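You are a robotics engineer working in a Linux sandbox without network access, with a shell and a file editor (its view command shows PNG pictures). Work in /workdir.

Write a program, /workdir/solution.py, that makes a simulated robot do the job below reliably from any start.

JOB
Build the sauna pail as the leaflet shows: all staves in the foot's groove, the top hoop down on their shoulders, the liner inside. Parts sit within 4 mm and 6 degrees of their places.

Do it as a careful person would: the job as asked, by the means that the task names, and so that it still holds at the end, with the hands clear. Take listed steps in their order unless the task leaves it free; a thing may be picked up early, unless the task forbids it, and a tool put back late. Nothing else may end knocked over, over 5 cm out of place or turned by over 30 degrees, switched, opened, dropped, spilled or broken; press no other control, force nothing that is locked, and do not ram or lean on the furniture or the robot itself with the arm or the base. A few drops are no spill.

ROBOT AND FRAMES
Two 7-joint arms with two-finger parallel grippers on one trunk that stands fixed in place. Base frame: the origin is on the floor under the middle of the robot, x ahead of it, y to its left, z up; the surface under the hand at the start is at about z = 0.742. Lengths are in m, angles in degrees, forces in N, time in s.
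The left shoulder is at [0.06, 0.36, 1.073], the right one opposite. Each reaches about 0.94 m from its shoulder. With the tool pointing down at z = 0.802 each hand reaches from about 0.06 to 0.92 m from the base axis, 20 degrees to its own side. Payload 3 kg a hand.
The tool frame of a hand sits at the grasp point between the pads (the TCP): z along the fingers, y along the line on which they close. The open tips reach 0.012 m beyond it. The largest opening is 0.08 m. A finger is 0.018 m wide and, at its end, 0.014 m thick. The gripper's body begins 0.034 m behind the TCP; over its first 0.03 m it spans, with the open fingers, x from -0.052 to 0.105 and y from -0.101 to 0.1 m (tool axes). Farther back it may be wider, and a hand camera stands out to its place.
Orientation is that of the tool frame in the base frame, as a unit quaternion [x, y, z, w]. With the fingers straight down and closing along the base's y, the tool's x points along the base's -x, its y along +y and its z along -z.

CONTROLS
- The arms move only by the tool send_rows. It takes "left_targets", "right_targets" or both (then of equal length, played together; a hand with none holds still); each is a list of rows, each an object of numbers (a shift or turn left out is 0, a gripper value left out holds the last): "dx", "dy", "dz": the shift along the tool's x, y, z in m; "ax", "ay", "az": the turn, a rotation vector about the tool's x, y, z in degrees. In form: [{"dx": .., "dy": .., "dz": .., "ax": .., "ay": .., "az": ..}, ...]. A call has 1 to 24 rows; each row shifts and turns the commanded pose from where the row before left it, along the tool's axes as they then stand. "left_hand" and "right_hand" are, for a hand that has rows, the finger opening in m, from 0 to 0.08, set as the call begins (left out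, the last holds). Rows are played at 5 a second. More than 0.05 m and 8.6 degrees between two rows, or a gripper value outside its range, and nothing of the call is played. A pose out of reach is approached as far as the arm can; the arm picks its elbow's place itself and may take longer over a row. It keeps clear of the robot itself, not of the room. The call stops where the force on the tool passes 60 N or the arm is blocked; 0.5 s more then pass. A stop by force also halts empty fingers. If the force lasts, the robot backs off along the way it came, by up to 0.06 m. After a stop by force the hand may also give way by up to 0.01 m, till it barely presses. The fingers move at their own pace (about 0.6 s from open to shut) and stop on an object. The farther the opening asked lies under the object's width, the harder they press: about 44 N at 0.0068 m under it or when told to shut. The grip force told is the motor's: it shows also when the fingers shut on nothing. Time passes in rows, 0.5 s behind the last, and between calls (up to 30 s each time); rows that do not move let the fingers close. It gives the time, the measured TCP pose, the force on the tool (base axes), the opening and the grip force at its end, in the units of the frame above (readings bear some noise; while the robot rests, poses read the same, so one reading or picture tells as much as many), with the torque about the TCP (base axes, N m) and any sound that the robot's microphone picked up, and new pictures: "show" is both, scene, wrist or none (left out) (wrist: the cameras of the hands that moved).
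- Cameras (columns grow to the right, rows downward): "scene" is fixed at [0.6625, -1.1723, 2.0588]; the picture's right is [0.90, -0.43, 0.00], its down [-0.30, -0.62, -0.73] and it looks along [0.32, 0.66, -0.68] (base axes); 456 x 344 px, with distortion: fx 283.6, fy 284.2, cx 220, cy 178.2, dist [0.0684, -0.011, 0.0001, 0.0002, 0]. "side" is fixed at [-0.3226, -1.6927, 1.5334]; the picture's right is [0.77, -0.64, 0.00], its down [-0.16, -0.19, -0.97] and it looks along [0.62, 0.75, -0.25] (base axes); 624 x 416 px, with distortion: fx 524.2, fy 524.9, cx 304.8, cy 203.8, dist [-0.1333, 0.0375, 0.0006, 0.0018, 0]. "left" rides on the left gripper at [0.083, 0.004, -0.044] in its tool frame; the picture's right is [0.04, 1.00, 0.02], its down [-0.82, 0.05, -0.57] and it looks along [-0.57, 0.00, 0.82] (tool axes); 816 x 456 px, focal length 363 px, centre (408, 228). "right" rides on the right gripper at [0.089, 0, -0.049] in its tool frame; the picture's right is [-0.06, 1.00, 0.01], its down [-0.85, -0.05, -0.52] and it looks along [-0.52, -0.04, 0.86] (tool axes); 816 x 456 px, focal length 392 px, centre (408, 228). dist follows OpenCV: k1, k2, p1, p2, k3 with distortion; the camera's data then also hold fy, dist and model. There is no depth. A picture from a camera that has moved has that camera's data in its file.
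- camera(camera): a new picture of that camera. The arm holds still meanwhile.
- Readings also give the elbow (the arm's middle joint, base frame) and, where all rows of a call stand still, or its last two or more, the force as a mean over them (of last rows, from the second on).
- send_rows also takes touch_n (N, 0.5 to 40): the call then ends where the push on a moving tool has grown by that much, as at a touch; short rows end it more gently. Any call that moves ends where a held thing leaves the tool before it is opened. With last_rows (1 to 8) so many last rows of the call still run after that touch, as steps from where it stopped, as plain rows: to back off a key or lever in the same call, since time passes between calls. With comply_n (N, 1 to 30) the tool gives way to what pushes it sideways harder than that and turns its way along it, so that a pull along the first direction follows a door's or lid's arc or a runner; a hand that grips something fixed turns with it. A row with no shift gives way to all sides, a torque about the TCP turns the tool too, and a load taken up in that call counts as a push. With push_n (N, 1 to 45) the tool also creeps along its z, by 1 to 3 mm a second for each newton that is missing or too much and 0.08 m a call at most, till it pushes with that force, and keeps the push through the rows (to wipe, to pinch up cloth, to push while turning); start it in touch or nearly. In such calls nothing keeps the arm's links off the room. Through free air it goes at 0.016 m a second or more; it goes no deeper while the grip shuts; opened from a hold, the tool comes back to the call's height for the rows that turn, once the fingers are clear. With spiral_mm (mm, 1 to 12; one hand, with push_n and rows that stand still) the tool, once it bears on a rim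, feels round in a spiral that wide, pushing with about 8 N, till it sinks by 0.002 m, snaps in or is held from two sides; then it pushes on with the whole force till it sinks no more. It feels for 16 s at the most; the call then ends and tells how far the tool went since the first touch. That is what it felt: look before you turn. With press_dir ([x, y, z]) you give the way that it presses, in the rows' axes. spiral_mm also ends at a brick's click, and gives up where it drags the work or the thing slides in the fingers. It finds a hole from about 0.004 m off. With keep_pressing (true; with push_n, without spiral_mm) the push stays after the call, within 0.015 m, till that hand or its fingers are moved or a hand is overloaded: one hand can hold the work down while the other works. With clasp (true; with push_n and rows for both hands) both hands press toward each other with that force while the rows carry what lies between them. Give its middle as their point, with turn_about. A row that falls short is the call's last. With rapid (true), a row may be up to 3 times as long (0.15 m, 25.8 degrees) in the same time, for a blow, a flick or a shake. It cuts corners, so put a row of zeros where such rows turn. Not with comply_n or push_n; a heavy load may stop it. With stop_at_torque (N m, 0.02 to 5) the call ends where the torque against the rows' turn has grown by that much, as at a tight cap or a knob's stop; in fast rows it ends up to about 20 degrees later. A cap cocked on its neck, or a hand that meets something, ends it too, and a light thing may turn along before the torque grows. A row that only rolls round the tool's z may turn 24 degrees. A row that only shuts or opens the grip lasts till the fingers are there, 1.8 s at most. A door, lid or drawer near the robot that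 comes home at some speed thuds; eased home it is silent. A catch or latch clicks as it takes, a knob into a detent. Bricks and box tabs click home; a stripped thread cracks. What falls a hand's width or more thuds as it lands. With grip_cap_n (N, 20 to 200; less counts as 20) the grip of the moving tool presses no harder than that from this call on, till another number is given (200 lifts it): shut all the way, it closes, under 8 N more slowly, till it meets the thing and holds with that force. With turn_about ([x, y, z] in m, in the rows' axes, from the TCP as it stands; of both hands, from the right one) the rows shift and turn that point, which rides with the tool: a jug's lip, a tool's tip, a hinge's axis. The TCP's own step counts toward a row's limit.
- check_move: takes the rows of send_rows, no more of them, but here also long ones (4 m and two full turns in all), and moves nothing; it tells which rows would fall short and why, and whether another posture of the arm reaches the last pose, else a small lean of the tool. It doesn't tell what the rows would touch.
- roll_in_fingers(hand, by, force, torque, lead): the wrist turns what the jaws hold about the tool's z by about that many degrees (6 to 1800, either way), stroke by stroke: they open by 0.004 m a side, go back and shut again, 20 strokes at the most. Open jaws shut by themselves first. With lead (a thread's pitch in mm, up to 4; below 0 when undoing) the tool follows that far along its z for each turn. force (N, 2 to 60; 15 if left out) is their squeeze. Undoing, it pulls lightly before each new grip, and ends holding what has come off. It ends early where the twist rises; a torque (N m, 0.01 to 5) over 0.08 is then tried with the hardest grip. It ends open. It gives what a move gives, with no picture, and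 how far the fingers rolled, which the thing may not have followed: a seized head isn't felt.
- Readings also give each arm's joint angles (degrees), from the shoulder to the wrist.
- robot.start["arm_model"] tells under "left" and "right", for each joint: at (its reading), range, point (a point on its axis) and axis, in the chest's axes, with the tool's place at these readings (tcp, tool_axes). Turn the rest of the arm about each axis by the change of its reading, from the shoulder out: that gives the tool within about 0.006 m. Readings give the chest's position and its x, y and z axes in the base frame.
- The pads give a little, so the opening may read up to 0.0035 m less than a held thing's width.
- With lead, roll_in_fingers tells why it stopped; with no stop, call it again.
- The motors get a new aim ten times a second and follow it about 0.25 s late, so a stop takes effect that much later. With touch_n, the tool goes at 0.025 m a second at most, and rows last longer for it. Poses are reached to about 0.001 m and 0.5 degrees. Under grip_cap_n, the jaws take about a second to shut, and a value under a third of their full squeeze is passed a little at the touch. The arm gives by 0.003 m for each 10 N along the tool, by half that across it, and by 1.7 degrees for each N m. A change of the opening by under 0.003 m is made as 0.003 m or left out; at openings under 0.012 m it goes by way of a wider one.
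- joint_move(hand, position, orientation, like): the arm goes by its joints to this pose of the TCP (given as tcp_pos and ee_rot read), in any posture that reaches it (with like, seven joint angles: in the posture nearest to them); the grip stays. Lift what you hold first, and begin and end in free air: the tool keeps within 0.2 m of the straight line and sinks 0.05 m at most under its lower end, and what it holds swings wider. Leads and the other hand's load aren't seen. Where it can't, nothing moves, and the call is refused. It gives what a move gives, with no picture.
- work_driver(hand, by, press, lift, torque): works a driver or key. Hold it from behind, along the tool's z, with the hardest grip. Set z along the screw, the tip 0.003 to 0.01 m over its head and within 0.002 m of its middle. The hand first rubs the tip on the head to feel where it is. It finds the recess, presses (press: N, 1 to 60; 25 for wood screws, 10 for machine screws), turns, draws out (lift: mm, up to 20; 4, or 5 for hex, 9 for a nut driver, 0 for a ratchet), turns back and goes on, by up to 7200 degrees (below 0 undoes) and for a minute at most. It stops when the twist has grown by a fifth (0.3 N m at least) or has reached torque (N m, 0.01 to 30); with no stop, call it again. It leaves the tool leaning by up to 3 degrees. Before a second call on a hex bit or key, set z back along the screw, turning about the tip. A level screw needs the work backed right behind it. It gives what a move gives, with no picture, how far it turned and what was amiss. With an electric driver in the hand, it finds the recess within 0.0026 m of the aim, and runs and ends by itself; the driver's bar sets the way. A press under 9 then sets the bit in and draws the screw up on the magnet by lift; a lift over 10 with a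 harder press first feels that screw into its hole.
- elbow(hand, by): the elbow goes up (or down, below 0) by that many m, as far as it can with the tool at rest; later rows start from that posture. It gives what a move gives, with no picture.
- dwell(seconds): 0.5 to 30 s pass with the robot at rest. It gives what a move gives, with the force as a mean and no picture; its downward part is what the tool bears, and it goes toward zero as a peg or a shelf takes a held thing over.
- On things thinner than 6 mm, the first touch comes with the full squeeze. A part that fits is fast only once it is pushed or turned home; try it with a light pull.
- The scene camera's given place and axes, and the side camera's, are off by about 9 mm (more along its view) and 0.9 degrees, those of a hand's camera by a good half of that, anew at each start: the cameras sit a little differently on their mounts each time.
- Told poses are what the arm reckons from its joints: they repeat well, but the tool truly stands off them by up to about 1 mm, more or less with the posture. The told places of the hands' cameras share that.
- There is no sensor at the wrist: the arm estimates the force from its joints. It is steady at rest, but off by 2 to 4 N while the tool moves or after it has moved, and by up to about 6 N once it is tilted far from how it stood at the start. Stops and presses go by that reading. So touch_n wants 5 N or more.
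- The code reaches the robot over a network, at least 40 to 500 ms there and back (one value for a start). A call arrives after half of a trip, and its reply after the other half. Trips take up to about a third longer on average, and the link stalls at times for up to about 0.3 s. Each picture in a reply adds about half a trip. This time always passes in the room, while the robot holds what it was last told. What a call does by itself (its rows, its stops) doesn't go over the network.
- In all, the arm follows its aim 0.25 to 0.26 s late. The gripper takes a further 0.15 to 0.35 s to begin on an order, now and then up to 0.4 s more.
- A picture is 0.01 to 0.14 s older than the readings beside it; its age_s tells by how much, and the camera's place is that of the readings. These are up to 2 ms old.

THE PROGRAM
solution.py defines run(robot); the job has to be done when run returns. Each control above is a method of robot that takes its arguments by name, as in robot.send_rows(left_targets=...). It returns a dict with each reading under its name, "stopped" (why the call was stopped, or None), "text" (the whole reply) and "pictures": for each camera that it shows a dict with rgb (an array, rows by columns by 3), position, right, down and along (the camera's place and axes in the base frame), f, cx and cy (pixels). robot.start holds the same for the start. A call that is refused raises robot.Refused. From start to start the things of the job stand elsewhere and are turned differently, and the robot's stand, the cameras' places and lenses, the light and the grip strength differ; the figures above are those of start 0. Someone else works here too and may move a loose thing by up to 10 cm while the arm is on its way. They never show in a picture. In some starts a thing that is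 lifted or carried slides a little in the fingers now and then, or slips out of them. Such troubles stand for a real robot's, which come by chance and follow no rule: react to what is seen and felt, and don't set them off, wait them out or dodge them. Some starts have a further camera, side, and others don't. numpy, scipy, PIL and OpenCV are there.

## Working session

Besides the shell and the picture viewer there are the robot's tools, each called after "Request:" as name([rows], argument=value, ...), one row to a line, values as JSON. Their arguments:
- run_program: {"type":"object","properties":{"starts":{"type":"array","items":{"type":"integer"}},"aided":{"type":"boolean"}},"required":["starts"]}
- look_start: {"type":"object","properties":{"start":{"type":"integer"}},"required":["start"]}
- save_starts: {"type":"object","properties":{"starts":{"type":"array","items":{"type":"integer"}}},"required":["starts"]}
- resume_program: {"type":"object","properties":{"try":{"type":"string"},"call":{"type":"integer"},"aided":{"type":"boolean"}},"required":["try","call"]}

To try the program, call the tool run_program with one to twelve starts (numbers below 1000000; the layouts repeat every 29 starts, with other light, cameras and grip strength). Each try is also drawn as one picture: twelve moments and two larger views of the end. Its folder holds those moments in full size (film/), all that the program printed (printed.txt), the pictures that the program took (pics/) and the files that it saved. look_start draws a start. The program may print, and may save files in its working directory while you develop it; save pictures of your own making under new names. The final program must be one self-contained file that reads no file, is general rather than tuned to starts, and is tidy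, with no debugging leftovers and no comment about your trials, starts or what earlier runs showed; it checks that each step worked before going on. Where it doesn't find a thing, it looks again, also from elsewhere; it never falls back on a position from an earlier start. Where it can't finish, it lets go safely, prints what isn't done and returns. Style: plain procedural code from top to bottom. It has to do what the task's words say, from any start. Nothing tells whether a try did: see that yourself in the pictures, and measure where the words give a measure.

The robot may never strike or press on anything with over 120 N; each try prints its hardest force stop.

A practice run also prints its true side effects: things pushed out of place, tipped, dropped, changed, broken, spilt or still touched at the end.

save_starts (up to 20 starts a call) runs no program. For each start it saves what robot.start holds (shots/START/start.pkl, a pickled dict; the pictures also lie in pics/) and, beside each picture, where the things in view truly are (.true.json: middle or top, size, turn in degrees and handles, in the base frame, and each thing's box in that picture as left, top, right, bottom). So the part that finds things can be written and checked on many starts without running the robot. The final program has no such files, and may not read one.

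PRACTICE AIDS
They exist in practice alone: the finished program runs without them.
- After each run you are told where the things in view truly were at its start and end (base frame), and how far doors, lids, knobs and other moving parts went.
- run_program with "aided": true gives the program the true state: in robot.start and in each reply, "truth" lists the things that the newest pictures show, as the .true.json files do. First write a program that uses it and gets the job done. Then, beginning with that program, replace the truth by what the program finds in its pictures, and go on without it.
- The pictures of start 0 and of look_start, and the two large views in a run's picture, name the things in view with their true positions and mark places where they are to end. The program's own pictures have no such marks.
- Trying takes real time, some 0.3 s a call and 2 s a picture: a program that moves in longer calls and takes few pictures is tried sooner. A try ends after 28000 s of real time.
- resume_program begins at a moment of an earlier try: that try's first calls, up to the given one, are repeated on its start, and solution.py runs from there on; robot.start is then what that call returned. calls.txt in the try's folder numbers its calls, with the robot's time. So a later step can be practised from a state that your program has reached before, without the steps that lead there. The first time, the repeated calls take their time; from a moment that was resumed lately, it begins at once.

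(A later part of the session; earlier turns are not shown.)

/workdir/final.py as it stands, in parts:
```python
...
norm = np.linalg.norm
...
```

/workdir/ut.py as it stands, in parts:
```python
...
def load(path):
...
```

View /workdir/runs/047_start162/film.png

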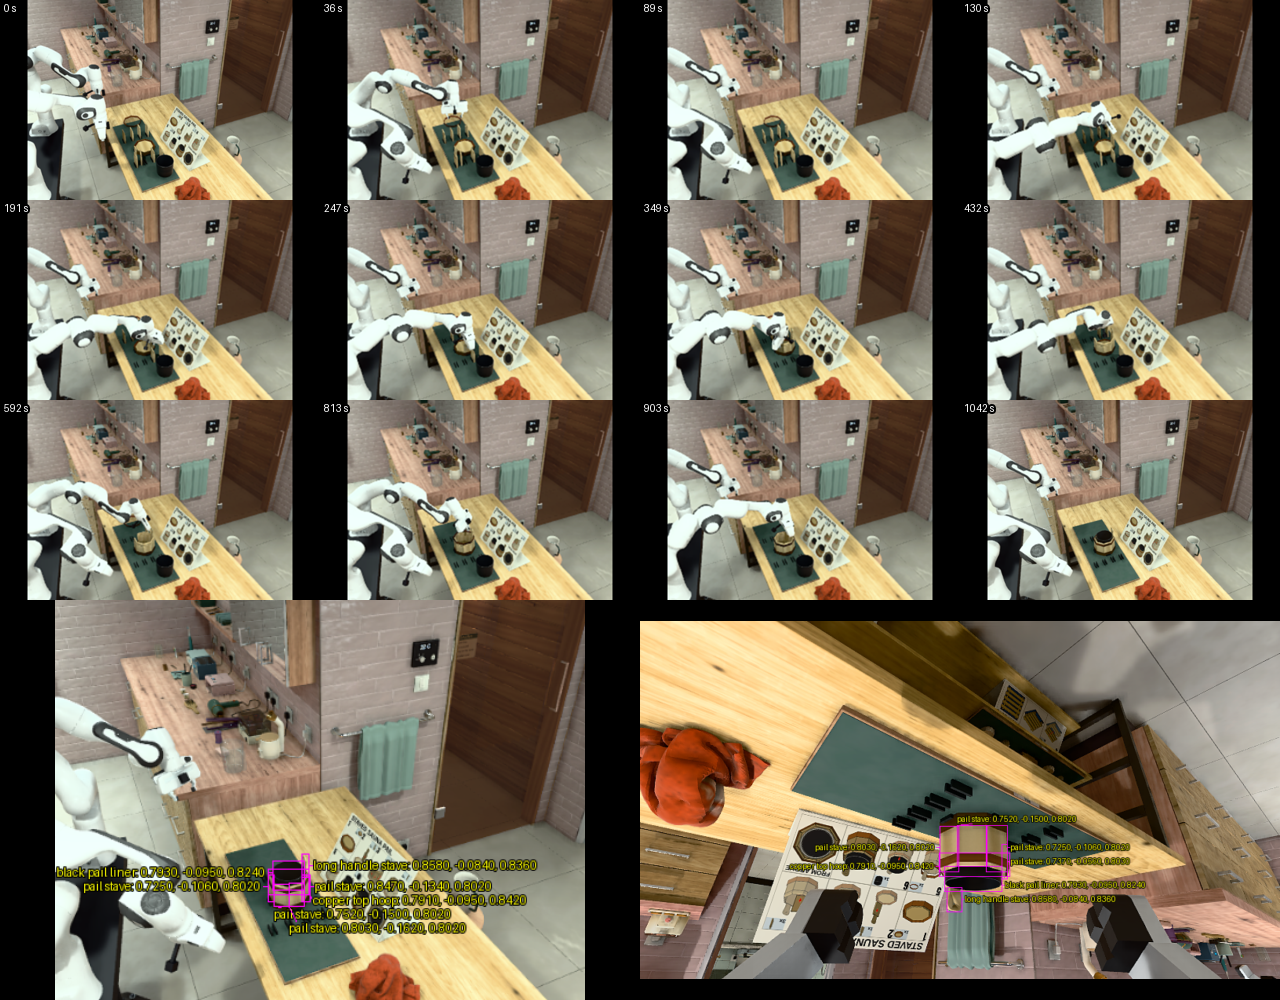

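Request:
run_program(starts=[19,20,21,22,23,24,25,26,27,28])

```text
start 19: the program ran to its end; ended at 744 s after 422 calls; force stops 0; side effects: none; picture: runs/048_start19/film.png
truly, at the start (base frame, m): long handle stave middle [0.662, -0.215, 0.827], turned -80.0 degrees; pail stave middle [0.828, -0.2, 0.795], turned -65.0 degrees; pail stave middle [0.787, -0.192, 0.795], turned 100.0 degrees; pail stave middle [0.722, -0.19, 0.795], turned 101.0 degrees; pail stave middle [0.799, 0.093, 0.795], turned 100.0 degrees; pail stave middle [0.612, 0.059, 0.795], turned 100.0 degrees; pail stave middle [0.675, 0.07, 0.795], turned 100.0 degrees; pail stave middle [0.717, 0.083, 0.795], turned -77.0 degrees; copper top hoop middle [0.67, 0.319, 0.748], turned 58.0 degrees; black pail liner middle [0.714, -0.357, 0.793], turned 31.0 degrees; folded blue t-shirt middle [0.797, -0.765, 0.762], turned -78.0 degrees; folded yellow t-shirt middle [0.806, -0.76, 0.741], turned -81.0 degrees
truly, at the end (base frame, m): long handle stave middle [0.812, -0.046, 0.832], turned 100.0 degrees; pail stave middle [0.737, 0.007, 0.799], turned -170.0 degrees; pail stave middle [0.695, -0.02, 0.799], turned -125.0 degrees; pail stave middle [0.76, -0.123, 0.799], turned 10.0 degrees; pail stave middle [0.786, -0.003, 0.799], turned 145.0 degrees; pail stave middle [0.803, -0.096, 0.799], turned 55.0 degrees; pail stave middle [0.711, -0.112, 0.799], turned -35.0 degrees; pail stave middle [0.684, -0.07, 0.799], turned -80.0 degrees; copper top hoop middle [0.747, -0.058, 0.838], turned 100.0 degrees; black pail liner middle [0.748, -0.058, 0.82], turned -59.0 degrees
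The pail is built.

start 20: the program ran to its end; ended at 743 s after 425 calls; force stops 0; side effects: none; picture: runs/048_start20/film.png
truly, at the start (base frame, m): long handle stave middle [0.616, 0.226, 0.848], turned 94.0 degrees; pail stave middle [0.798, -0.032, 0.815], turned -92.0 degrees; pail stave middle [0.755, -0.042, 0.815], turned -81.0 degrees; pail stave middle [0.691, -0.052, 0.815], turned 99.0 degrees; pail stave middle [0.627, -0.063, 0.815], turned 99.0 degrees; pail stave middle [0.772, 0.249, 0.815], turned 98.0 degrees; pail stave middle [0.581, 0.217, 0.815], turned 99.0 degrees; pail stave middle [0.708, 0.239, 0.815], turned -81.0 degrees; copper top hoop middle [0.722, 0.394, 0.77], turned 13.0 degrees; black pail liner middle [0.792, -0.147, 0.813], turned -99.0 degrees; folded blue t-shirt middle [0.756, -0.612, 0.781], turned -79.0 degrees; folded yellow t-shirt middle [0.766, -0.606, 0.759], turned -82.0 degrees; pail foot middle [0.719, 0.096, 0.776], turned -81.0 degrees; pail work board middle [0.7, 0.093, 0.764], turned -81.0 degrees
truly, at the end (base frame, m): long handle stave middle [0.785, 0.108, 0.852], turned 99.0 degrees; pail stave middle [0.665, 0.136, 0.819], turned -125.0 degrees; pail stave middle [0.708, 0.163, 0.819], turned -170.0 degrees; pail stave middle [0.774, 0.058, 0.819], turned 54.0 degrees; pail stave middle [0.68, 0.042, 0.819], turned -35.0 degrees; pail stave middle [0.653, 0.086, 0.819], turned -80.0 degrees; pail stave middle [0.758, 0.152, 0.819], turned 145.0 degrees; pail stave middle [0.73, 0.03, 0.819], turned 9.0 degrees; copper top hoop middle [0.72, 0.098, 0.858], turned 10.0 degrees; black pail liner middle [0.72, 0.096, 0.841], turned -100.0 degrees
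The pail is built.

start 21: the program ran to its end; ended at 840 s after 440 calls; force stops 0; side effects: none; picture: runs/048_start21/film.png
truly, at the start (base frame, m): long handle stave middle [0.856, 0.05, 0.838], turned -97.0 degrees; pail stave middle [0.823, -0.216, 0.807], turned -97.0 degrees; pail stave middle [0.762, -0.209, 0.807], turned -97.0 degrees; pail stave middle [0.679, -0.202, 0.807], turned 82.0 degrees; pail stave middle [0.641, -0.194, 0.807], turned 83.0 degrees; pail stave middle [0.674, 0.073, 0.807], turned 82.0 degrees; pail stave middle [0.735, 0.065, 0.807], turned 83.0 degrees; pail stave middle [0.772, 0.069, 0.807], turned -82.0 degrees; copper top hoop middle [0.792, 0.277, 0.764], turned -87.0 degrees; black pail liner middle [0.696, -0.343, 0.805], turned -46.0 degrees; folded blue t-shirt middle [0.601, -0.763, 0.776], turned -96.0 degrees; folded yellow t-shirt middle [0.612, -0.761, 0.755], turned -99.0 degrees; pail foot middle [0.767, -0.074, 0.77], turned -97.0 degrees; pail work board middle [0.749, -0.072, 0.758], turned -97.0 degrees
truly, at the end (base frame, m): long handle stave middle [0.831, -0.081, 0.842], turned 83.0 degrees; pail stave middle [0.718, -0.112, 0.81], turned -52.0 degrees; pail stave middle [0.76, -0.137, 0.81], turned -7.0 degrees; pail stave middle [0.775, -0.011, 0.81], turned 173.0 degrees; pail stave middle [0.818, -0.034, 0.81], turned 128.0 degrees; pail stave middle [0.807, -0.124, 0.81], turned 38.0 degrees; pail stave middle [0.704, -0.066, 0.81], turned -97.0 degrees; pail stave middle [0.728, -0.024, 0.81], turned -142.0 degrees; copper top hoop middle [0.767, -0.073, 0.848], turned -52.0 degrees; black pail liner middle [0.768, -0.073, 0.831], turned 45.0 degrees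; folded blue t-shirt middle [0.601, -0.763, 0.776], turned -96.0 degrees; folded yellow t-shirt middle [0.612, -0.761, 0.755], turned -99.0 degrees
The pail is built.

start 22: the program ran to its end; ended at 798 s after 460 calls; force stops 0; side effects: none; picture: runs/048_start22/film.png
truly, at the start (base frame, m): long handle stave middle [0.753, -0.088, 0.839], turned 104.0 degrees; pail stave middle [0.851, -0.051, 0.806], turned 102.0 degrees; pail stave middle [0.805, 0.228, 0.806], turned -74.0 degrees; pail stave middle [0.813, -0.064, 0.806], turned 104.0 degrees; pail stave middle [0.667, -0.109, 0.806], turned 95.0 degrees; pail stave middle [0.617, 0.18, 0.806], turned 104.0 degrees; pail stave middle [0.68, 0.196, 0.806], turned 105.0 degrees; pail stave middle [0.742, 0.212, 0.806], turned -76.0 degrees; copper top hoop middle [0.582, 0.352, 0.76], turned 77.0 degrees; black pail liner middle [0.726, -0.231, 0.804], turned -62.0 degrees
truly, at the end (base frame, m): long handle stave middle [0.831, 0.087, 0.843], turned 104.0 degrees; pail stave middle [0.708, 0.105, 0.809], turned -121.0 degrees; pail stave middle [0.7, 0.054, 0.809], turned -76.0 degrees; pail stave middle [0.75, 0.136, 0.81], turned -166.0 degrees; pail stave middle [0.782, 0.005, 0.809], turned 14.0 degrees; pail stave middle [0.823, 0.036, 0.809], turned 59.0 degrees; pail stave middle [0.801, 0.128, 0.81], turned 149.0 degrees; pail stave middle [0.731, 0.013, 0.809], turned -31.0 degrees; copper top hoop middle [0.766, 0.069, 0.85], turned -121.0 degrees; black pail liner middle [0.766, 0.07, 0.831], turned 85.0 degrees
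The pail is built.

start 23: the program ran to its end; ended at 755 s after 431 calls; force stops 0; side effects: none; picture: runs/048_start23/film.png
truly, at the start (base frame, m): long handle stave middle [0.613, -0.31, 0.829], turned -106.0 degrees; pail stave middle [0.823, -0.321, 0.797], turned -94.0 degrees; pail stave middle [0.761, -0.316, 0.797], turned -94.0 degrees; pail stave middle [0.679, -0.327, 0.797], turned 97.0 degrees; pail stave middle [0.843, -0.051, 0.797], turned 86.0 degrees; pail stave middle [0.635, -0.038, 0.797], turned 86.0 degrees; pail stave middle [0.72, -0.042, 0.797], turned 86.0 degrees; pail stave middle [0.782, -0.046, 0.797], turned -94.0 degrees; copper top hoop middle [0.699, 0.112, 0.754], turned 129.0 degrees; black pail liner middle [0.673, -0.515, 0.795], turned 45.0 degrees; pail foot middle [0.759, -0.18, 0.759], turned -94.0 degrees; pail work board middle [0.741, -0.179, 0.748], turned -94.0 degrees
truly, at the end (base frame, m): long handle stave middle [0.823, -0.185, 0.833], turned 86.0 degrees; pail stave middle [0.808, -0.138, 0.801], turned 131.0 degrees; pail stave middle [0.696, -0.175, 0.801], turned -94.0 degrees; pail stave middle [0.755, -0.245, 0.801], turned -4.0 degrees; pail stave middle [0.718, -0.131, 0.801], turned -139.0 degrees; pail stave middle [0.802, -0.229, 0.801], turned 41.0 degrees; pail stave middle [0.711, -0.223, 0.801], turned -49.0 degrees; pail stave middle [0.764, -0.116, 0.801], turned 175.0 degrees; copper top hoop middle [0.759, -0.181, 0.838], turned 131.0 degrees; black pail liner middle [0.759, -0.18, 0.821], turned 133.0 degrees; folded blue t-shirt middle [0.628, -0.877, 0.765], turned -93.0 degrees; folded yellow t-shirt middle [0.639, -0.874, 0.744], turned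 -96.0 degrees
The pail is built.

start 24: the program ran to its end; ended at 764 s after 407 calls; force stops 0; side effects: none; picture: runs/048_start24/film.png
truly, at the start (base frame, m): long handle stave middle [0.633, 0.049, 0.848], turned 87.0 degrees; pail stave middle [0.812, -0.246, 0.814], turned -93.0 degrees; pail stave middle [0.747, -0.243, 0.814], turned -93.0 degrees; pail stave middle [0.661, -0.246, 0.814], turned -97.0 degrees; pail stave middle [0.6, -0.223, 0.814], turned 80.0 degrees; pail stave middle [0.805, 0.052, 0.814], turned -89.0 degrees; pail stave middle [0.698, 0.045, 0.814], turned 87.0 degrees; pail stave middle [0.741, 0.048, 0.814], turned -88.0 degrees; copper top hoop middle [0.762, 0.261, 0.769], turned -143.0 degrees; black pail liner middle [0.663, -0.44, 0.813], turned 29.0 degrees; pail foot middle [0.742, -0.1, 0.775], turned -93.0 degrees; pail work board middle [0.722, -0.099, 0.763], turned -93.0 degrees
truly, at the end (base frame, m): long handle stave middle [0.81, -0.104, 0.852], turned 87.0 degrees; pail stave middle [0.675, -0.097, 0.818], turned -93.0 degrees; pail stave middle [0.739, -0.168, 0.818], turned -3.0 degrees; pail stave middle [0.692, -0.146, 0.818], turned -48.0 degrees; pail stave middle [0.787, -0.151, 0.818], turned 42.0 degrees; pail stave middle [0.697, -0.05, 0.818], turned -138.0 degrees; pail stave middle [0.792, -0.055, 0.818], turned 132.0 degrees; pail stave middle [0.746, -0.033, 0.818], turned 177.0 degrees; copper top hoop middle [0.744, -0.1, 0.858], turned -48.0 degrees; black pail liner middle [0.742, -0.101, 0.84], turned -59.0 degrees; folded blue t-shirt middle [0.623, -0.799, 0.78], turned -92.0 degrees; folded yellow t-shirt middle [0.634, -0.796, 0.759], turned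 -95.0 degrees
The pail is built.

start 25: the program ran to its end; ended at 809 s after 455 calls; force stops 0; side effects: none; picture: runs/048_start25/film.png
truly, at the start (base frame, m): long handle stave middle [0.789, 0.042, 0.844], turned 91.0 degrees; pail stave middle [0.844, -0.209, 0.811], turned -88.0 degrees; pail stave middle [0.782, -0.212, 0.811], turned -88.0 degrees; pail stave middle [0.72, -0.214, 0.811], turned 92.0 degrees; pail stave middle [0.657, -0.217, 0.811], turned 92.0 degrees; pail stave middle [0.627, 0.058, 0.811], turned 93.0 degrees; pail stave middle [0.708, 0.06, 0.811], turned 92.0 degrees; pail stave middle [0.833, 0.065, 0.811], turned 92.0 degrees; copper top hoop middle [0.708, 0.242, 0.768], turned 139.0 degrees; black pail liner middle [0.682, -0.388, 0.809], turned 144.0 degrees; pail foot middle [0.764, -0.075, 0.773], turned -88.0 degrees; pail work board middle [0.745, -0.076, 0.762], turned -88.0 degrees
truly, at the end (base frame, m): long handle stave middle [0.829, -0.074, 0.847], turned 92.0 degrees; pail stave middle [0.762, -0.011, 0.815], turned -178.0 degrees; pail stave middle [0.699, -0.078, 0.815], turned -88.0 degrees; pail stave middle [0.767, -0.14, 0.815], turned 2.0 degrees; pail stave middle [0.72, -0.123, 0.815], turned -43.0 degrees; pail stave middle [0.812, -0.12, 0.815], turned 47.0 degrees; pail stave middle [0.809, -0.028, 0.815], turned 137.0 degrees; pail stave middle [0.716, -0.031, 0.815], turned -133.0 degrees; copper top hoop middle [0.764, -0.076, 0.853], turned -178.0 degrees; black pail liner middle [0.764, -0.075, 0.836], turned -32.0 degrees
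The pail is built.

start 26: the program ran to its end; ended at 825 s after 454 calls; force stops 0; side effects: none; picture: runs/048_start26/film.png
truly, at the start (base frame, m): long handle stave middle [0.814, -0.156, 0.846], turned 94.0 degrees; pail stave middle [0.772, 0.126, 0.812], turned 94.0 degrees; pail stave middle [0.749, -0.16, 0.812], turned -86.0 degrees; pail stave middle [0.685, -0.164, 0.812], turned 94.0 degrees; pail stave middle [0.62, -0.168, 0.812], turned 94.0 degrees; pail stave middle [0.58, 0.114, 0.812], turned 91.0 degrees; pail stave middle [0.667, 0.119, 0.812], turned 94.0 degrees; pail stave middle [0.731, 0.123, 0.812], turned -86.0 degrees; copper top hoop middle [0.721, 0.341, 0.767], turned -110.0 degrees; black pail liner middle [0.685, -0.297, 0.811], turned -121.0 degrees; pail foot middle [0.728, -0.019, 0.773], turned -86.0 degrees; pail work board middle [0.708, -0.02, 0.761], turned -86.0 degrees
truly, at the end (base frame, m): long handle stave middle [0.795, -0.016, 0.85], turned 93.0 degrees; pail stave middle [0.678, 0.024, 0.817], turned -132.0 degrees; pail stave middle [0.661, -0.026, 0.817], turned -86.0 degrees; pail stave middle [0.773, 0.03, 0.817], turned 138.0 degrees; pail stave middle [0.683, -0.072, 0.817], turned -41.0 degrees; pail stave middle [0.732, -0.088, 0.816], turned 4.0 degrees; pail stave middle [0.778, -0.065, 0.816], turned 48.0 degrees; pail stave middle [0.724, 0.047, 0.816], turned -177.0 degrees; copper top hoop middle [0.729, -0.021, 0.856], turned -86.0 degrees; black pail liner middle [0.727, -0.021, 0.838], turned 60.0 degrees
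The pail is built.

start 27: the program ran to its end; ended at 1018 s after 469 calls; force stops 0; side effects: none; picture: runs/048_start27/film.png
truly, at the start (base frame, m): long handle stave middle [0.63, 0.016, 0.835], turned 86.0 degrees; pail stave middle [0.817, 0.002, 0.803], turned 86.0 degrees; pail stave middle [0.734, -0.266, 0.803], turned 87.0 degrees; pail stave middle [0.672, -0.262, 0.803], turned 86.0 degrees; pail stave middle [0.609, -0.257, 0.803], turned 86.0 degrees; pail stave middle [0.796, -0.271, 0.803], turned 86.0 degrees; pail stave middle [0.692, 0.012, 0.803], turned 86.0 degrees; pail stave middle [0.754, 0.007, 0.803], turned -94.0 degrees; copper top hoop middle [0.662, 0.188, 0.76], turned -124.0 degrees; black pail liner middle [0.63, -0.427, 0.801], turned -97.0 degrees; folded blue t-shirt middle [0.6, -0.826, 0.771], turned -93.0 degrees; folded yellow t-shirt middle [0.61, -0.822, 0.75], turned -96.0 degrees
truly, at the end (base frame, m): long handle stave middle [0.795, -0.134, 0.839], turned 86.0 degrees; pail stave middle [0.69, -0.08, 0.807], turned -139.0 degrees; pail stave middle [0.667, -0.124, 0.807], turned -94.0 degrees; pail stave middle [0.727, -0.194, 0.807], turned -5.0 degrees; pail stave middle [0.683, -0.172, 0.807], turned -49.0 degrees; pail stave middle [0.737, -0.064, 0.807], turned 175.0 degrees; pail stave middle [0.774, -0.179, 0.807], turned 40.0 degrees; pail stave middle [0.782, -0.086, 0.807], turned 131.0 degrees; copper top hoop middle [0.732, -0.129, 0.846], turned -139.0 degrees; black pail liner middle [0.731, -0.129, 0.828], turned -9.0 degrees; folded blue t-shirt middle [0.6, -0.826, 0.771], turned -93.0 degrees; folded yellow t-shirt middle [0.61, -0.822, 0.75], turned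 -96.0 degrees
The pail is built.

start 28: the program ran to its end; ended at 969 s after 459 calls; force stops 0; side effects: none; picture: runs/048_start28/film.png
truly, at the start (base frame, m): long handle stave middle [0.707, 0.098, 0.827], turned 98.0 degrees; pail stave middle [0.85, -0.165, 0.795], turned -76.0 degrees; pail stave middle [0.783, -0.156, 0.795], turned -87.0 degrees; pail stave middle [0.829, 0.114, 0.795], turned 96.0 degrees; pail stave middle [0.76, -0.152, 0.795], turned 93.0 degrees; pail stave middle [0.647, 0.09, 0.795], turned 98.0 degrees; pail stave middle [0.683, -0.177, 0.795], turned 98.0 degrees; pail stave middle [0.743, 0.112, 0.795], turned -71.0 degrees; copper top hoop middle [0.671, 0.274, 0.752], turned 93.0 degrees; black pail liner middle [0.724, -0.352, 0.793], turned -38.0 degrees; pail foot middle [0.774, -0.029, 0.758], turned -82.0 degrees; pail work board middle [0.756, -0.032, 0.747], turned -82.0 degrees
truly, at the end (base frame, m): long handle stave middle [0.838, -0.021, 0.831], turned 98.0 degrees; pail stave middle [0.813, 0.021, 0.799], turned 143.0 degrees; pail stave middle [0.723, 0.009, 0.799], turned -127.0 degrees; pail stave middle [0.711, -0.039, 0.799], turned -82.0 degrees; pail stave middle [0.765, 0.034, 0.799], turned -172.0 degrees; pail stave middle [0.825, -0.068, 0.799], turned 53.0 degrees; pail stave middle [0.783, -0.092, 0.799], turned 8.0 degrees; pail stave middle [0.736, -0.08, 0.799], turned -37.0 degrees; copper top hoop middle [0.774, -0.031, 0.836], turned -172.0 degrees; black pail liner middle [0.775, -0.028, 0.819], turned 146.0 degrees
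The pail is built.
```

```bash
cd /workdir && cat > chk.py <<'E'
import numpy as np
D={
19:([(812,-46,100),(737,7,-170),(695,-20,-125),(760,-123,10),(786,-3,145),(803,-96,55),(711,-112,-35),(684,-70,-80)],799,(747,-58,838,100),(748,-58,820)),
20:([(785,108,99),(665,136,-125),(708,163,-170),(774,58,54),(680,42,-35),(653,86,-80),(758,152,145),(730,30,9)],819,(720,98,858,10),(720,96,841)),
21:([(831,-81,83),(718,-112,-52),(760,-137,-7),(775,-11,173),(818,-34,128),(807,-124,38),(704,-66,-97),(728,-24,-142)],810,(767,-73,848,-52),(768,-73,831)),
22:([(831,87,104),(708,105,-121),(700,54,-76),(750,136,-166),(782,5,14),(823,36,59),(801,128,149),(731,13,-31)],809.3,(766,69,850,-121),(766,70,831)),
23:([(823,-185,86),(808,-138,131),(696,-175,-94),(755,-245,-4),(718,-131,-139),(802,-229,41),(711,-223,-49),(764,-116,175)],801,(759,-181,838,131),(759,-180,821)),
24:([(810,-104,87),(675,-97,-93),(739,-168,-3),(692,-146,-48),(787,-151,42),(697,-50,-138),(792,-55,132),(746,-33,177)],818,(744,-100,858,-48),(742,-101,840)),
25:([(829,-74,92),(762,-11,-178),(699,-78,-88),(767,-140,2),(720,-123,-43),(812,-120,47),(809,-28,137),(716,-31,-133)],815,(764,-76,853,-178),(764,-75,836)),
26:([(795,-16,93),(678,24,-132),(661,-26,-86),(773,30,138),(683,-72,-41),(732,-88,4),(778,-65,48),(724,47,-177)],816.5,(729,-21,856,-86),(727,-21,838)),
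27:([(795,-134,86),(690,-80,-139),(667,-124,-94),(727,-194,-5),(683,-172,-49),(737,-64,175),(774,-179,40),(782,-86,131)],807,(732,-129,846,-139),(731,-129,828)),
28:([(838,-21,98),(813,21,143),(723,9,-127),(711,-39,-82),(765,34,-172),(825,-68,53),(783,-92,8),(736,-80,-37)],799,(774,-31,836,-172),(775,-28,819))}
for s,(st,z,h,l) in D.items():
    st=np.array(st,float); c=st[:,:2].mean(0); r=np.linalg.norm(st[:,:2]-c,axis=1); k=r.mean()/66.8
    a=np.degrees(np.arctan2(*(st[:,:2]-c).T[::-1]))+90
    print(s,'scale %.3f'%k,'r spread %.1f'%np.ptp(r),'yaw err %.1f'%abs((a-st[:,2]+180)%360-180).max(),
      'hoop off %.1f dz %.1f yaw %.0f'%(np.linalg.norm(h[:2]-c),h[2]-z-k*(83+8.6-53),(h[3]-st[0,2]+22.5)%45-22.5),
      'liner off %.1f dz %.1f'%(np.linalg.norm(l[:2]-c),l[2]-z-k*(27+51-57)))
E
python3 chk.py; cat pv.py; for d in runs/048_*; do echo "$d $(ls $d/pics/*.png | wc -l) pics; long gaps: $(awk '{ if (NR>1 && $2-p>14) printf "%s(%.0fs@%.0f) ", $1, $2-p, $2; p=$2 }' $d/calls.txt)"; done; ls runs/048_start27 runs/048_start27/pics | head -20; cat runs/048_start27/pics/$(ls runs/048_start27/pics | grep json | sed -n 20p)
```

```text
19 scale 0.985 r spread 1.9 yaw err 0.7 hoop off 1.5 dz 1.0 yaw 0 liner off 0.5 dz 0.3
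20 scale 1.006 r spread 1.0 yaw err 0.9 hoop off 1.4 dz 0.2 yaw 1 liner off 1.2 dz 0.9
21 scale 0.953 r spread 1.4 yaw err 0.6 hoop off 0.9 dz 1.2 yaw 0 liner off 0.7 dz 1.0
22 scale 1.008 r spread 0.9 yaw err 0.5 hoop off 1.5 dz 1.8 yaw 0 liner off 0.6 dz 0.5
23 scale 0.963 r spread 1.4 yaw err 1.1 hoop off 1.0 dz -0.2 yaw 0 liner off 0.7 dz -0.2
24 scale 1.012 r spread 0.5 yaw err 0.5 hoop off 1.8 dz 0.9 yaw 0 liner off 0.6 dz 0.7
25 scale 0.974 r spread 1.3 yaw err 0.6 hoop off 0.5 dz 0.4 yaw 0 liner off 0.7 dz 0.6
26 scale 1.010 r spread 1.4 yaw err 1.1 hoop off 1.0 dz 0.5 yaw 1 liner off 1.0 dz 0.3
27 scale 0.973 r spread 2.8 yaw err 0.7 hoop off 0.2 dz 1.5 yaw 0 liner off 0.9 dz 0.6
28 scale 0.955 r spread 1.2 yaw err 0.5 hoop off 1.5 dz 0.1 yaw 0 liner off 1.7 dz -0.1
# python3 pv.py RUN zoom a-b ...: pictures of a try without a record
import sys,glob,cv2,numpy as np
z=float(sys.argv[2]); ims=[]
fs={int(f.split('/')[-1].split('_')[0]):f for f in glob.glob(f'runs/{sys.argv[1]}/pics/*.png')}
for rng in sys.argv[3:]:
    only=rng[-1] if rng[-1] in 'lr' else ''
    a,b=(list(map(int,rng.rstrip('lr').split('-')))*2)[:2]
    for i in range(a,b+1):
        if i in fs and fs[i].split('_')[-1].startswith(only):
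            im=cv2.resize(cv2.imread(fs[i]),(int(816*z),int(456*z)),interpolation=cv2.INTER_AREA); cv2.putText(im,f"{i}{fs[i].split('_')[-1][0]}",(4,16),0,.5,(0,255,255),2); ims.append(im)
n=min(len(ims),max(1,int(1650/(816*z))))
while len(ims)%n: ims.append(ims[0]*0)
cv2.imwrite('m.png',np.vstack([np.hstack(ims[i:i+n]) for i in range(0,len(ims),n)]))
runs/048_start19 120 pics; long gaps: 39(33s@84) 378(15s@668) 
runs/048_start20 120 pics; long gaps: 39(31s@80) 69(17s@138) 379(15s@671) 
runs/048_start21 125 pics; long gaps: 39(34s@91) 
runs/048_start22 130 pics; long gaps: 39(33s@85) 250(17s@451) 414(15s@721) 
runs/048_start23 124 pics; long gaps: 39(33s@84) 70(16s@149) 
runs/048_start24 117 pics; long gaps: 39(31s@86) 363(15s@679) 
runs/048_start25 129 pics; long gaps: 39(32s@82) 70(15s@146) 
runs/048_start26 130 pics; long gaps: 39(31s@86) 70(15s@151) 386(15s@712) 
runs/048_start27 134 pics; long gaps: 40(33s@102) 404(17s@885) 
runs/048_start28 130 pics; long gaps: 39(34s@97) 414(14s@881) 
runs/048_start27:
calls.txt
film
film.png
pics
printed.txt
solution.py

runs/048_start27/pics:
000_left.json
000_left.png
000_right.json
000_right.png
000_scene.json
000_scene.png
000_side.json
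000_side.png
005_right.json
005_right.png
009_right.json
{"position": [0.3941, 0.3779, 1.0381], "right": [0.7832, 0.6198, -0.0489], "down": [0.3836, -0.4198, 0.8226], "along": [0.4893, -0.663, -0.5665], "f": 358.3, "cx": 408.0, "cy": 228.0, "age_s": 0.039}
```

```bash
cd /workdir && cat lf.py; cmp solution.py solution_047.py && echo same
```

```text
# montage of the leaflet, rectified from the hand pictures, one tile a run
import sys,glob,json,numpy as np,cv2
tiles=[]
for run in sys.argv[1:]:
    st=int(run.split('start')[1])%29
    T=None
    for f in glob.glob(f'shots/{st}/pics/*.true.json'):
        j=json.load(open(f)); j=j if isinstance(j,list) else j.get('things',j)
        for t in j:
            if t['name']=='pail work board': T=t
    if T is None: print('no truth',run); continue
    a=np.radians(T['yaw']); ex=np.array([np.cos(a),np.sin(a),0]); ey=np.array([-np.sin(a),np.cos(a),0])
    if ey[0]<0: ex,ey=-ex,-ey
    o=np.array(T['centre'])+ey*0.165; o[2]=0.75
    up=ey*0.48+np.array([0,0,0.88])
    u,v=np.meshgrid(np.linspace(-0.25,0.25,500),np.linspace(0.27,-0.03,300))
    P=o+u[...,None]*ex+v[...,None]*up
    best=(0,None)
    for f in sorted(glob.glob(f'runs/{run}/pics/*_[lr]*.json')):
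        c=json.load(open(f)); R=np.array([c['right'],c['down'],c['along']])
        L=(P-np.array(c['position']))@R.T
        px=L[...,:2]/np.maximum(L[...,2:],.01)*c['f']+[c['cx'],c['cy']]
        ins=((px>=0)&(px<[816,456])).all(-1)[30:270,80:420].mean()
        if ins>best[0]+0.01: best=(ins,f,px)
    im=cv2.remap(cv2.imread(best[1][:-4]+'png'),best[2].astype(np.float32),None,cv2.INTER_CUBIC)
    cv2.putText(im,run,(5,15),0,0.5,(0,0,255),1); tiles.append(im)
while len(tiles)%3: tiles.append(0*tiles[0])
cv2.imwrite('m.png',np.vstack([np.hstack(tiles[i:i+3]) for i in range(0,len(tiles),3)]))
same
```

```bash
cd /workdir && cat > ep.py <<'E'
import sys,glob,json,numpy as np
for d in sorted(glob.glob('runs/%s_*'%sys.argv[1])):
    P=sorted((int(f.split('/')[-1].split('_')[0]),f.split('_')[-1][0],json.load(open(f))) for f in glob.glob(d+'/pics/*.json') if 'true' not in f)
    P=[p for p in P if p[0]>0]
    nums={p[0] for p in P}
    s=''; runs=[]; cur=[]
    for n,h,j in P:
        if n+1 in nums: s+='B'; 
        elif n-1 in nums: 
            if len(cur)>2: runs.append((cur[0],cur[-1],len(cur)))
            cur=[]
        else: s+=h; cur.append(n)
    if len(cur)>2: runs.append((cur[0],cur[-1],len(cur)))
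    print(d[5:],s[12:],runs[1:] if runs[0][2]==14 else runs)
E
python3 ep.py 048
```

```text
Traceback (most recent call last):
  File "/workdir/ep.py", line 3, in <module>
    P=sorted((int(f.split('/')[-1].split('_')[0]),f.split('_')[-1][0],json.load(open(f))) for f in glob.glob(d+'/pics/*.json') if 'true' not in f)
TypeError: '<' not supported between instances of 'dict' and 'dict'
```

```bash
cd /workdir && cat > ep.py <<'E'
import sys,glob
for d in sorted(glob.glob('runs/%s_*'%sys.argv[1])):
    P=sorted((int(f.split('/')[-1].split('_')[0]),f.split('_')[-1][0]) for f in glob.glob(d+'/pics/*.png'))
    P=[p for p in P if p[0]>0][12:]
    nums={p[0] for p in P}
    s=''; runs=[]; cur=[]
    for n,h in P:
        if n+1 in nums: s+='B'
        elif n-1 in nums:
            if len(cur)>2: runs.append((cur[0],cur[-1],len(cur)))
            cur=[]
        else: s+=h; cur.append(n)
    if len(cur)>2: runs.append((cur[0],cur[-1],len(cur)))
    print(d[5:],s,runs)
E
python3 ep.py 048; cmp solution.py runs/048_start19/solution.py && echo "solution.py is the file that ran"
```

```text
048_start19 rrBBBrrBBBrrBBBrrBBBllBBBllBBBrrBBBrrBBBrrrrllBBBrBrBrBlBrrrrrrBBBrrrr [(316, 333, 6), (409, 424, 6), (455, 464, 4)]
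048_start20 llBBBrrBBBllBBBrrBBBllBBBllBBBllBBBrrBBBllllllBBBrBlBrBrBllllrrBBBllll [(317, 333, 6), (409, 426, 6), (458, 467, 4)]
048_start21 llBBBrrBBBrrBBBrrBBBrrBBBllBBBllBBBrrBBBllBBBrrrrllBBBlBrBrBrrrrrrBBBrrrr [(350, 368, 6), (431, 447, 6), (476, 486, 4)]
048_start22 llBBBrrBBBrrBBBllBBBllBBBllBBBllBrrrrrrBBBrrBBBrrBBBllllllBBBlBlBllllrrBBBllll [(272, 289, 6), (380, 396, 6), (446, 463, 6), (494, 503, 4)]
048_start23 rrBBBrrBBBrrBBBrrBBBBrrBBBrrBBBrrBBBrrBBBrrBBBrrrrrrBBBrBrBrrrrrrBBBrrrr [(352, 368, 6), (418, 434, 6), (465, 474, 4)]
048_start24 rrBBBrrBBBrrBBBrrBBBrrBBBllBBBllBBBllBBBrrrrllBBBrBrBrBrrrrrrBBBrrrr [(315, 332, 6), (395, 411, 6), (441, 451, 4)]
048_start25 rrBBBrrBBBrrBBBrrBBBrrBBBllBBBrrBBBllBBBrrrrllBrllllrrBBBlBrBrBrBrrrrrrBBBrrrr [(316, 333, 6), (348, 369, 7), (443, 459, 6), (489, 498, 4)]
048_start26 rrBBBrrBBBrrBBBrrBBBrrBBBllBBBllBBBllBBBrrrrllBBBrBrBrBrBlBrrrrrrBBBrrrrrBrrrr [(315, 332, 6), (419, 435, 6), (466, 479, 5), (490, 499, 4)]
048_start27 rrBBBrrBrlBrrBBBrrBBBrrBBBrrrlBBrrBBBllBBBllBBBrrrrrrBBBrBrBrBrBrrrrrrrrrrrrrlBBrrrr [(224, 236, 4), (351, 369, 6), (442, 486, 14), (509, 519, 4)]
048_start28 rrBBBrrBBBrrBBBllBBBllBBBrrBBBllBBBrrBBBrrBBrlrrBBBrrrrllBBBrBlBrrrrrrBBBrrrr [(347, 355, 4), (382, 399, 6), (452, 467, 6), (499, 508, 4)]
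solution.py is the file that ran
```

```bash
cd /workdir && python3 pv.py 048_start22 0.5 252-296 && cp m.png v22.png; python3 pv.py 048_start25 0.5 330-376 && cp m.png v25.png; python3 pv.py 048_start28 0.5 318-362 && cp m.png v28.png; python3 pv.py 048_start27 0.5 75-125 && cp m.png v27a.png;  python3 pv.py 048_start27 0.5 205-250 && cp m.png v27b.png; python3 pv.py 048_start27 0.4 442-505 && cp m.png v27c.png; ls v2*.png
```

```text
v22.png
v25.png
v27a.png
v27b.png
v27c.png
v28.png
```

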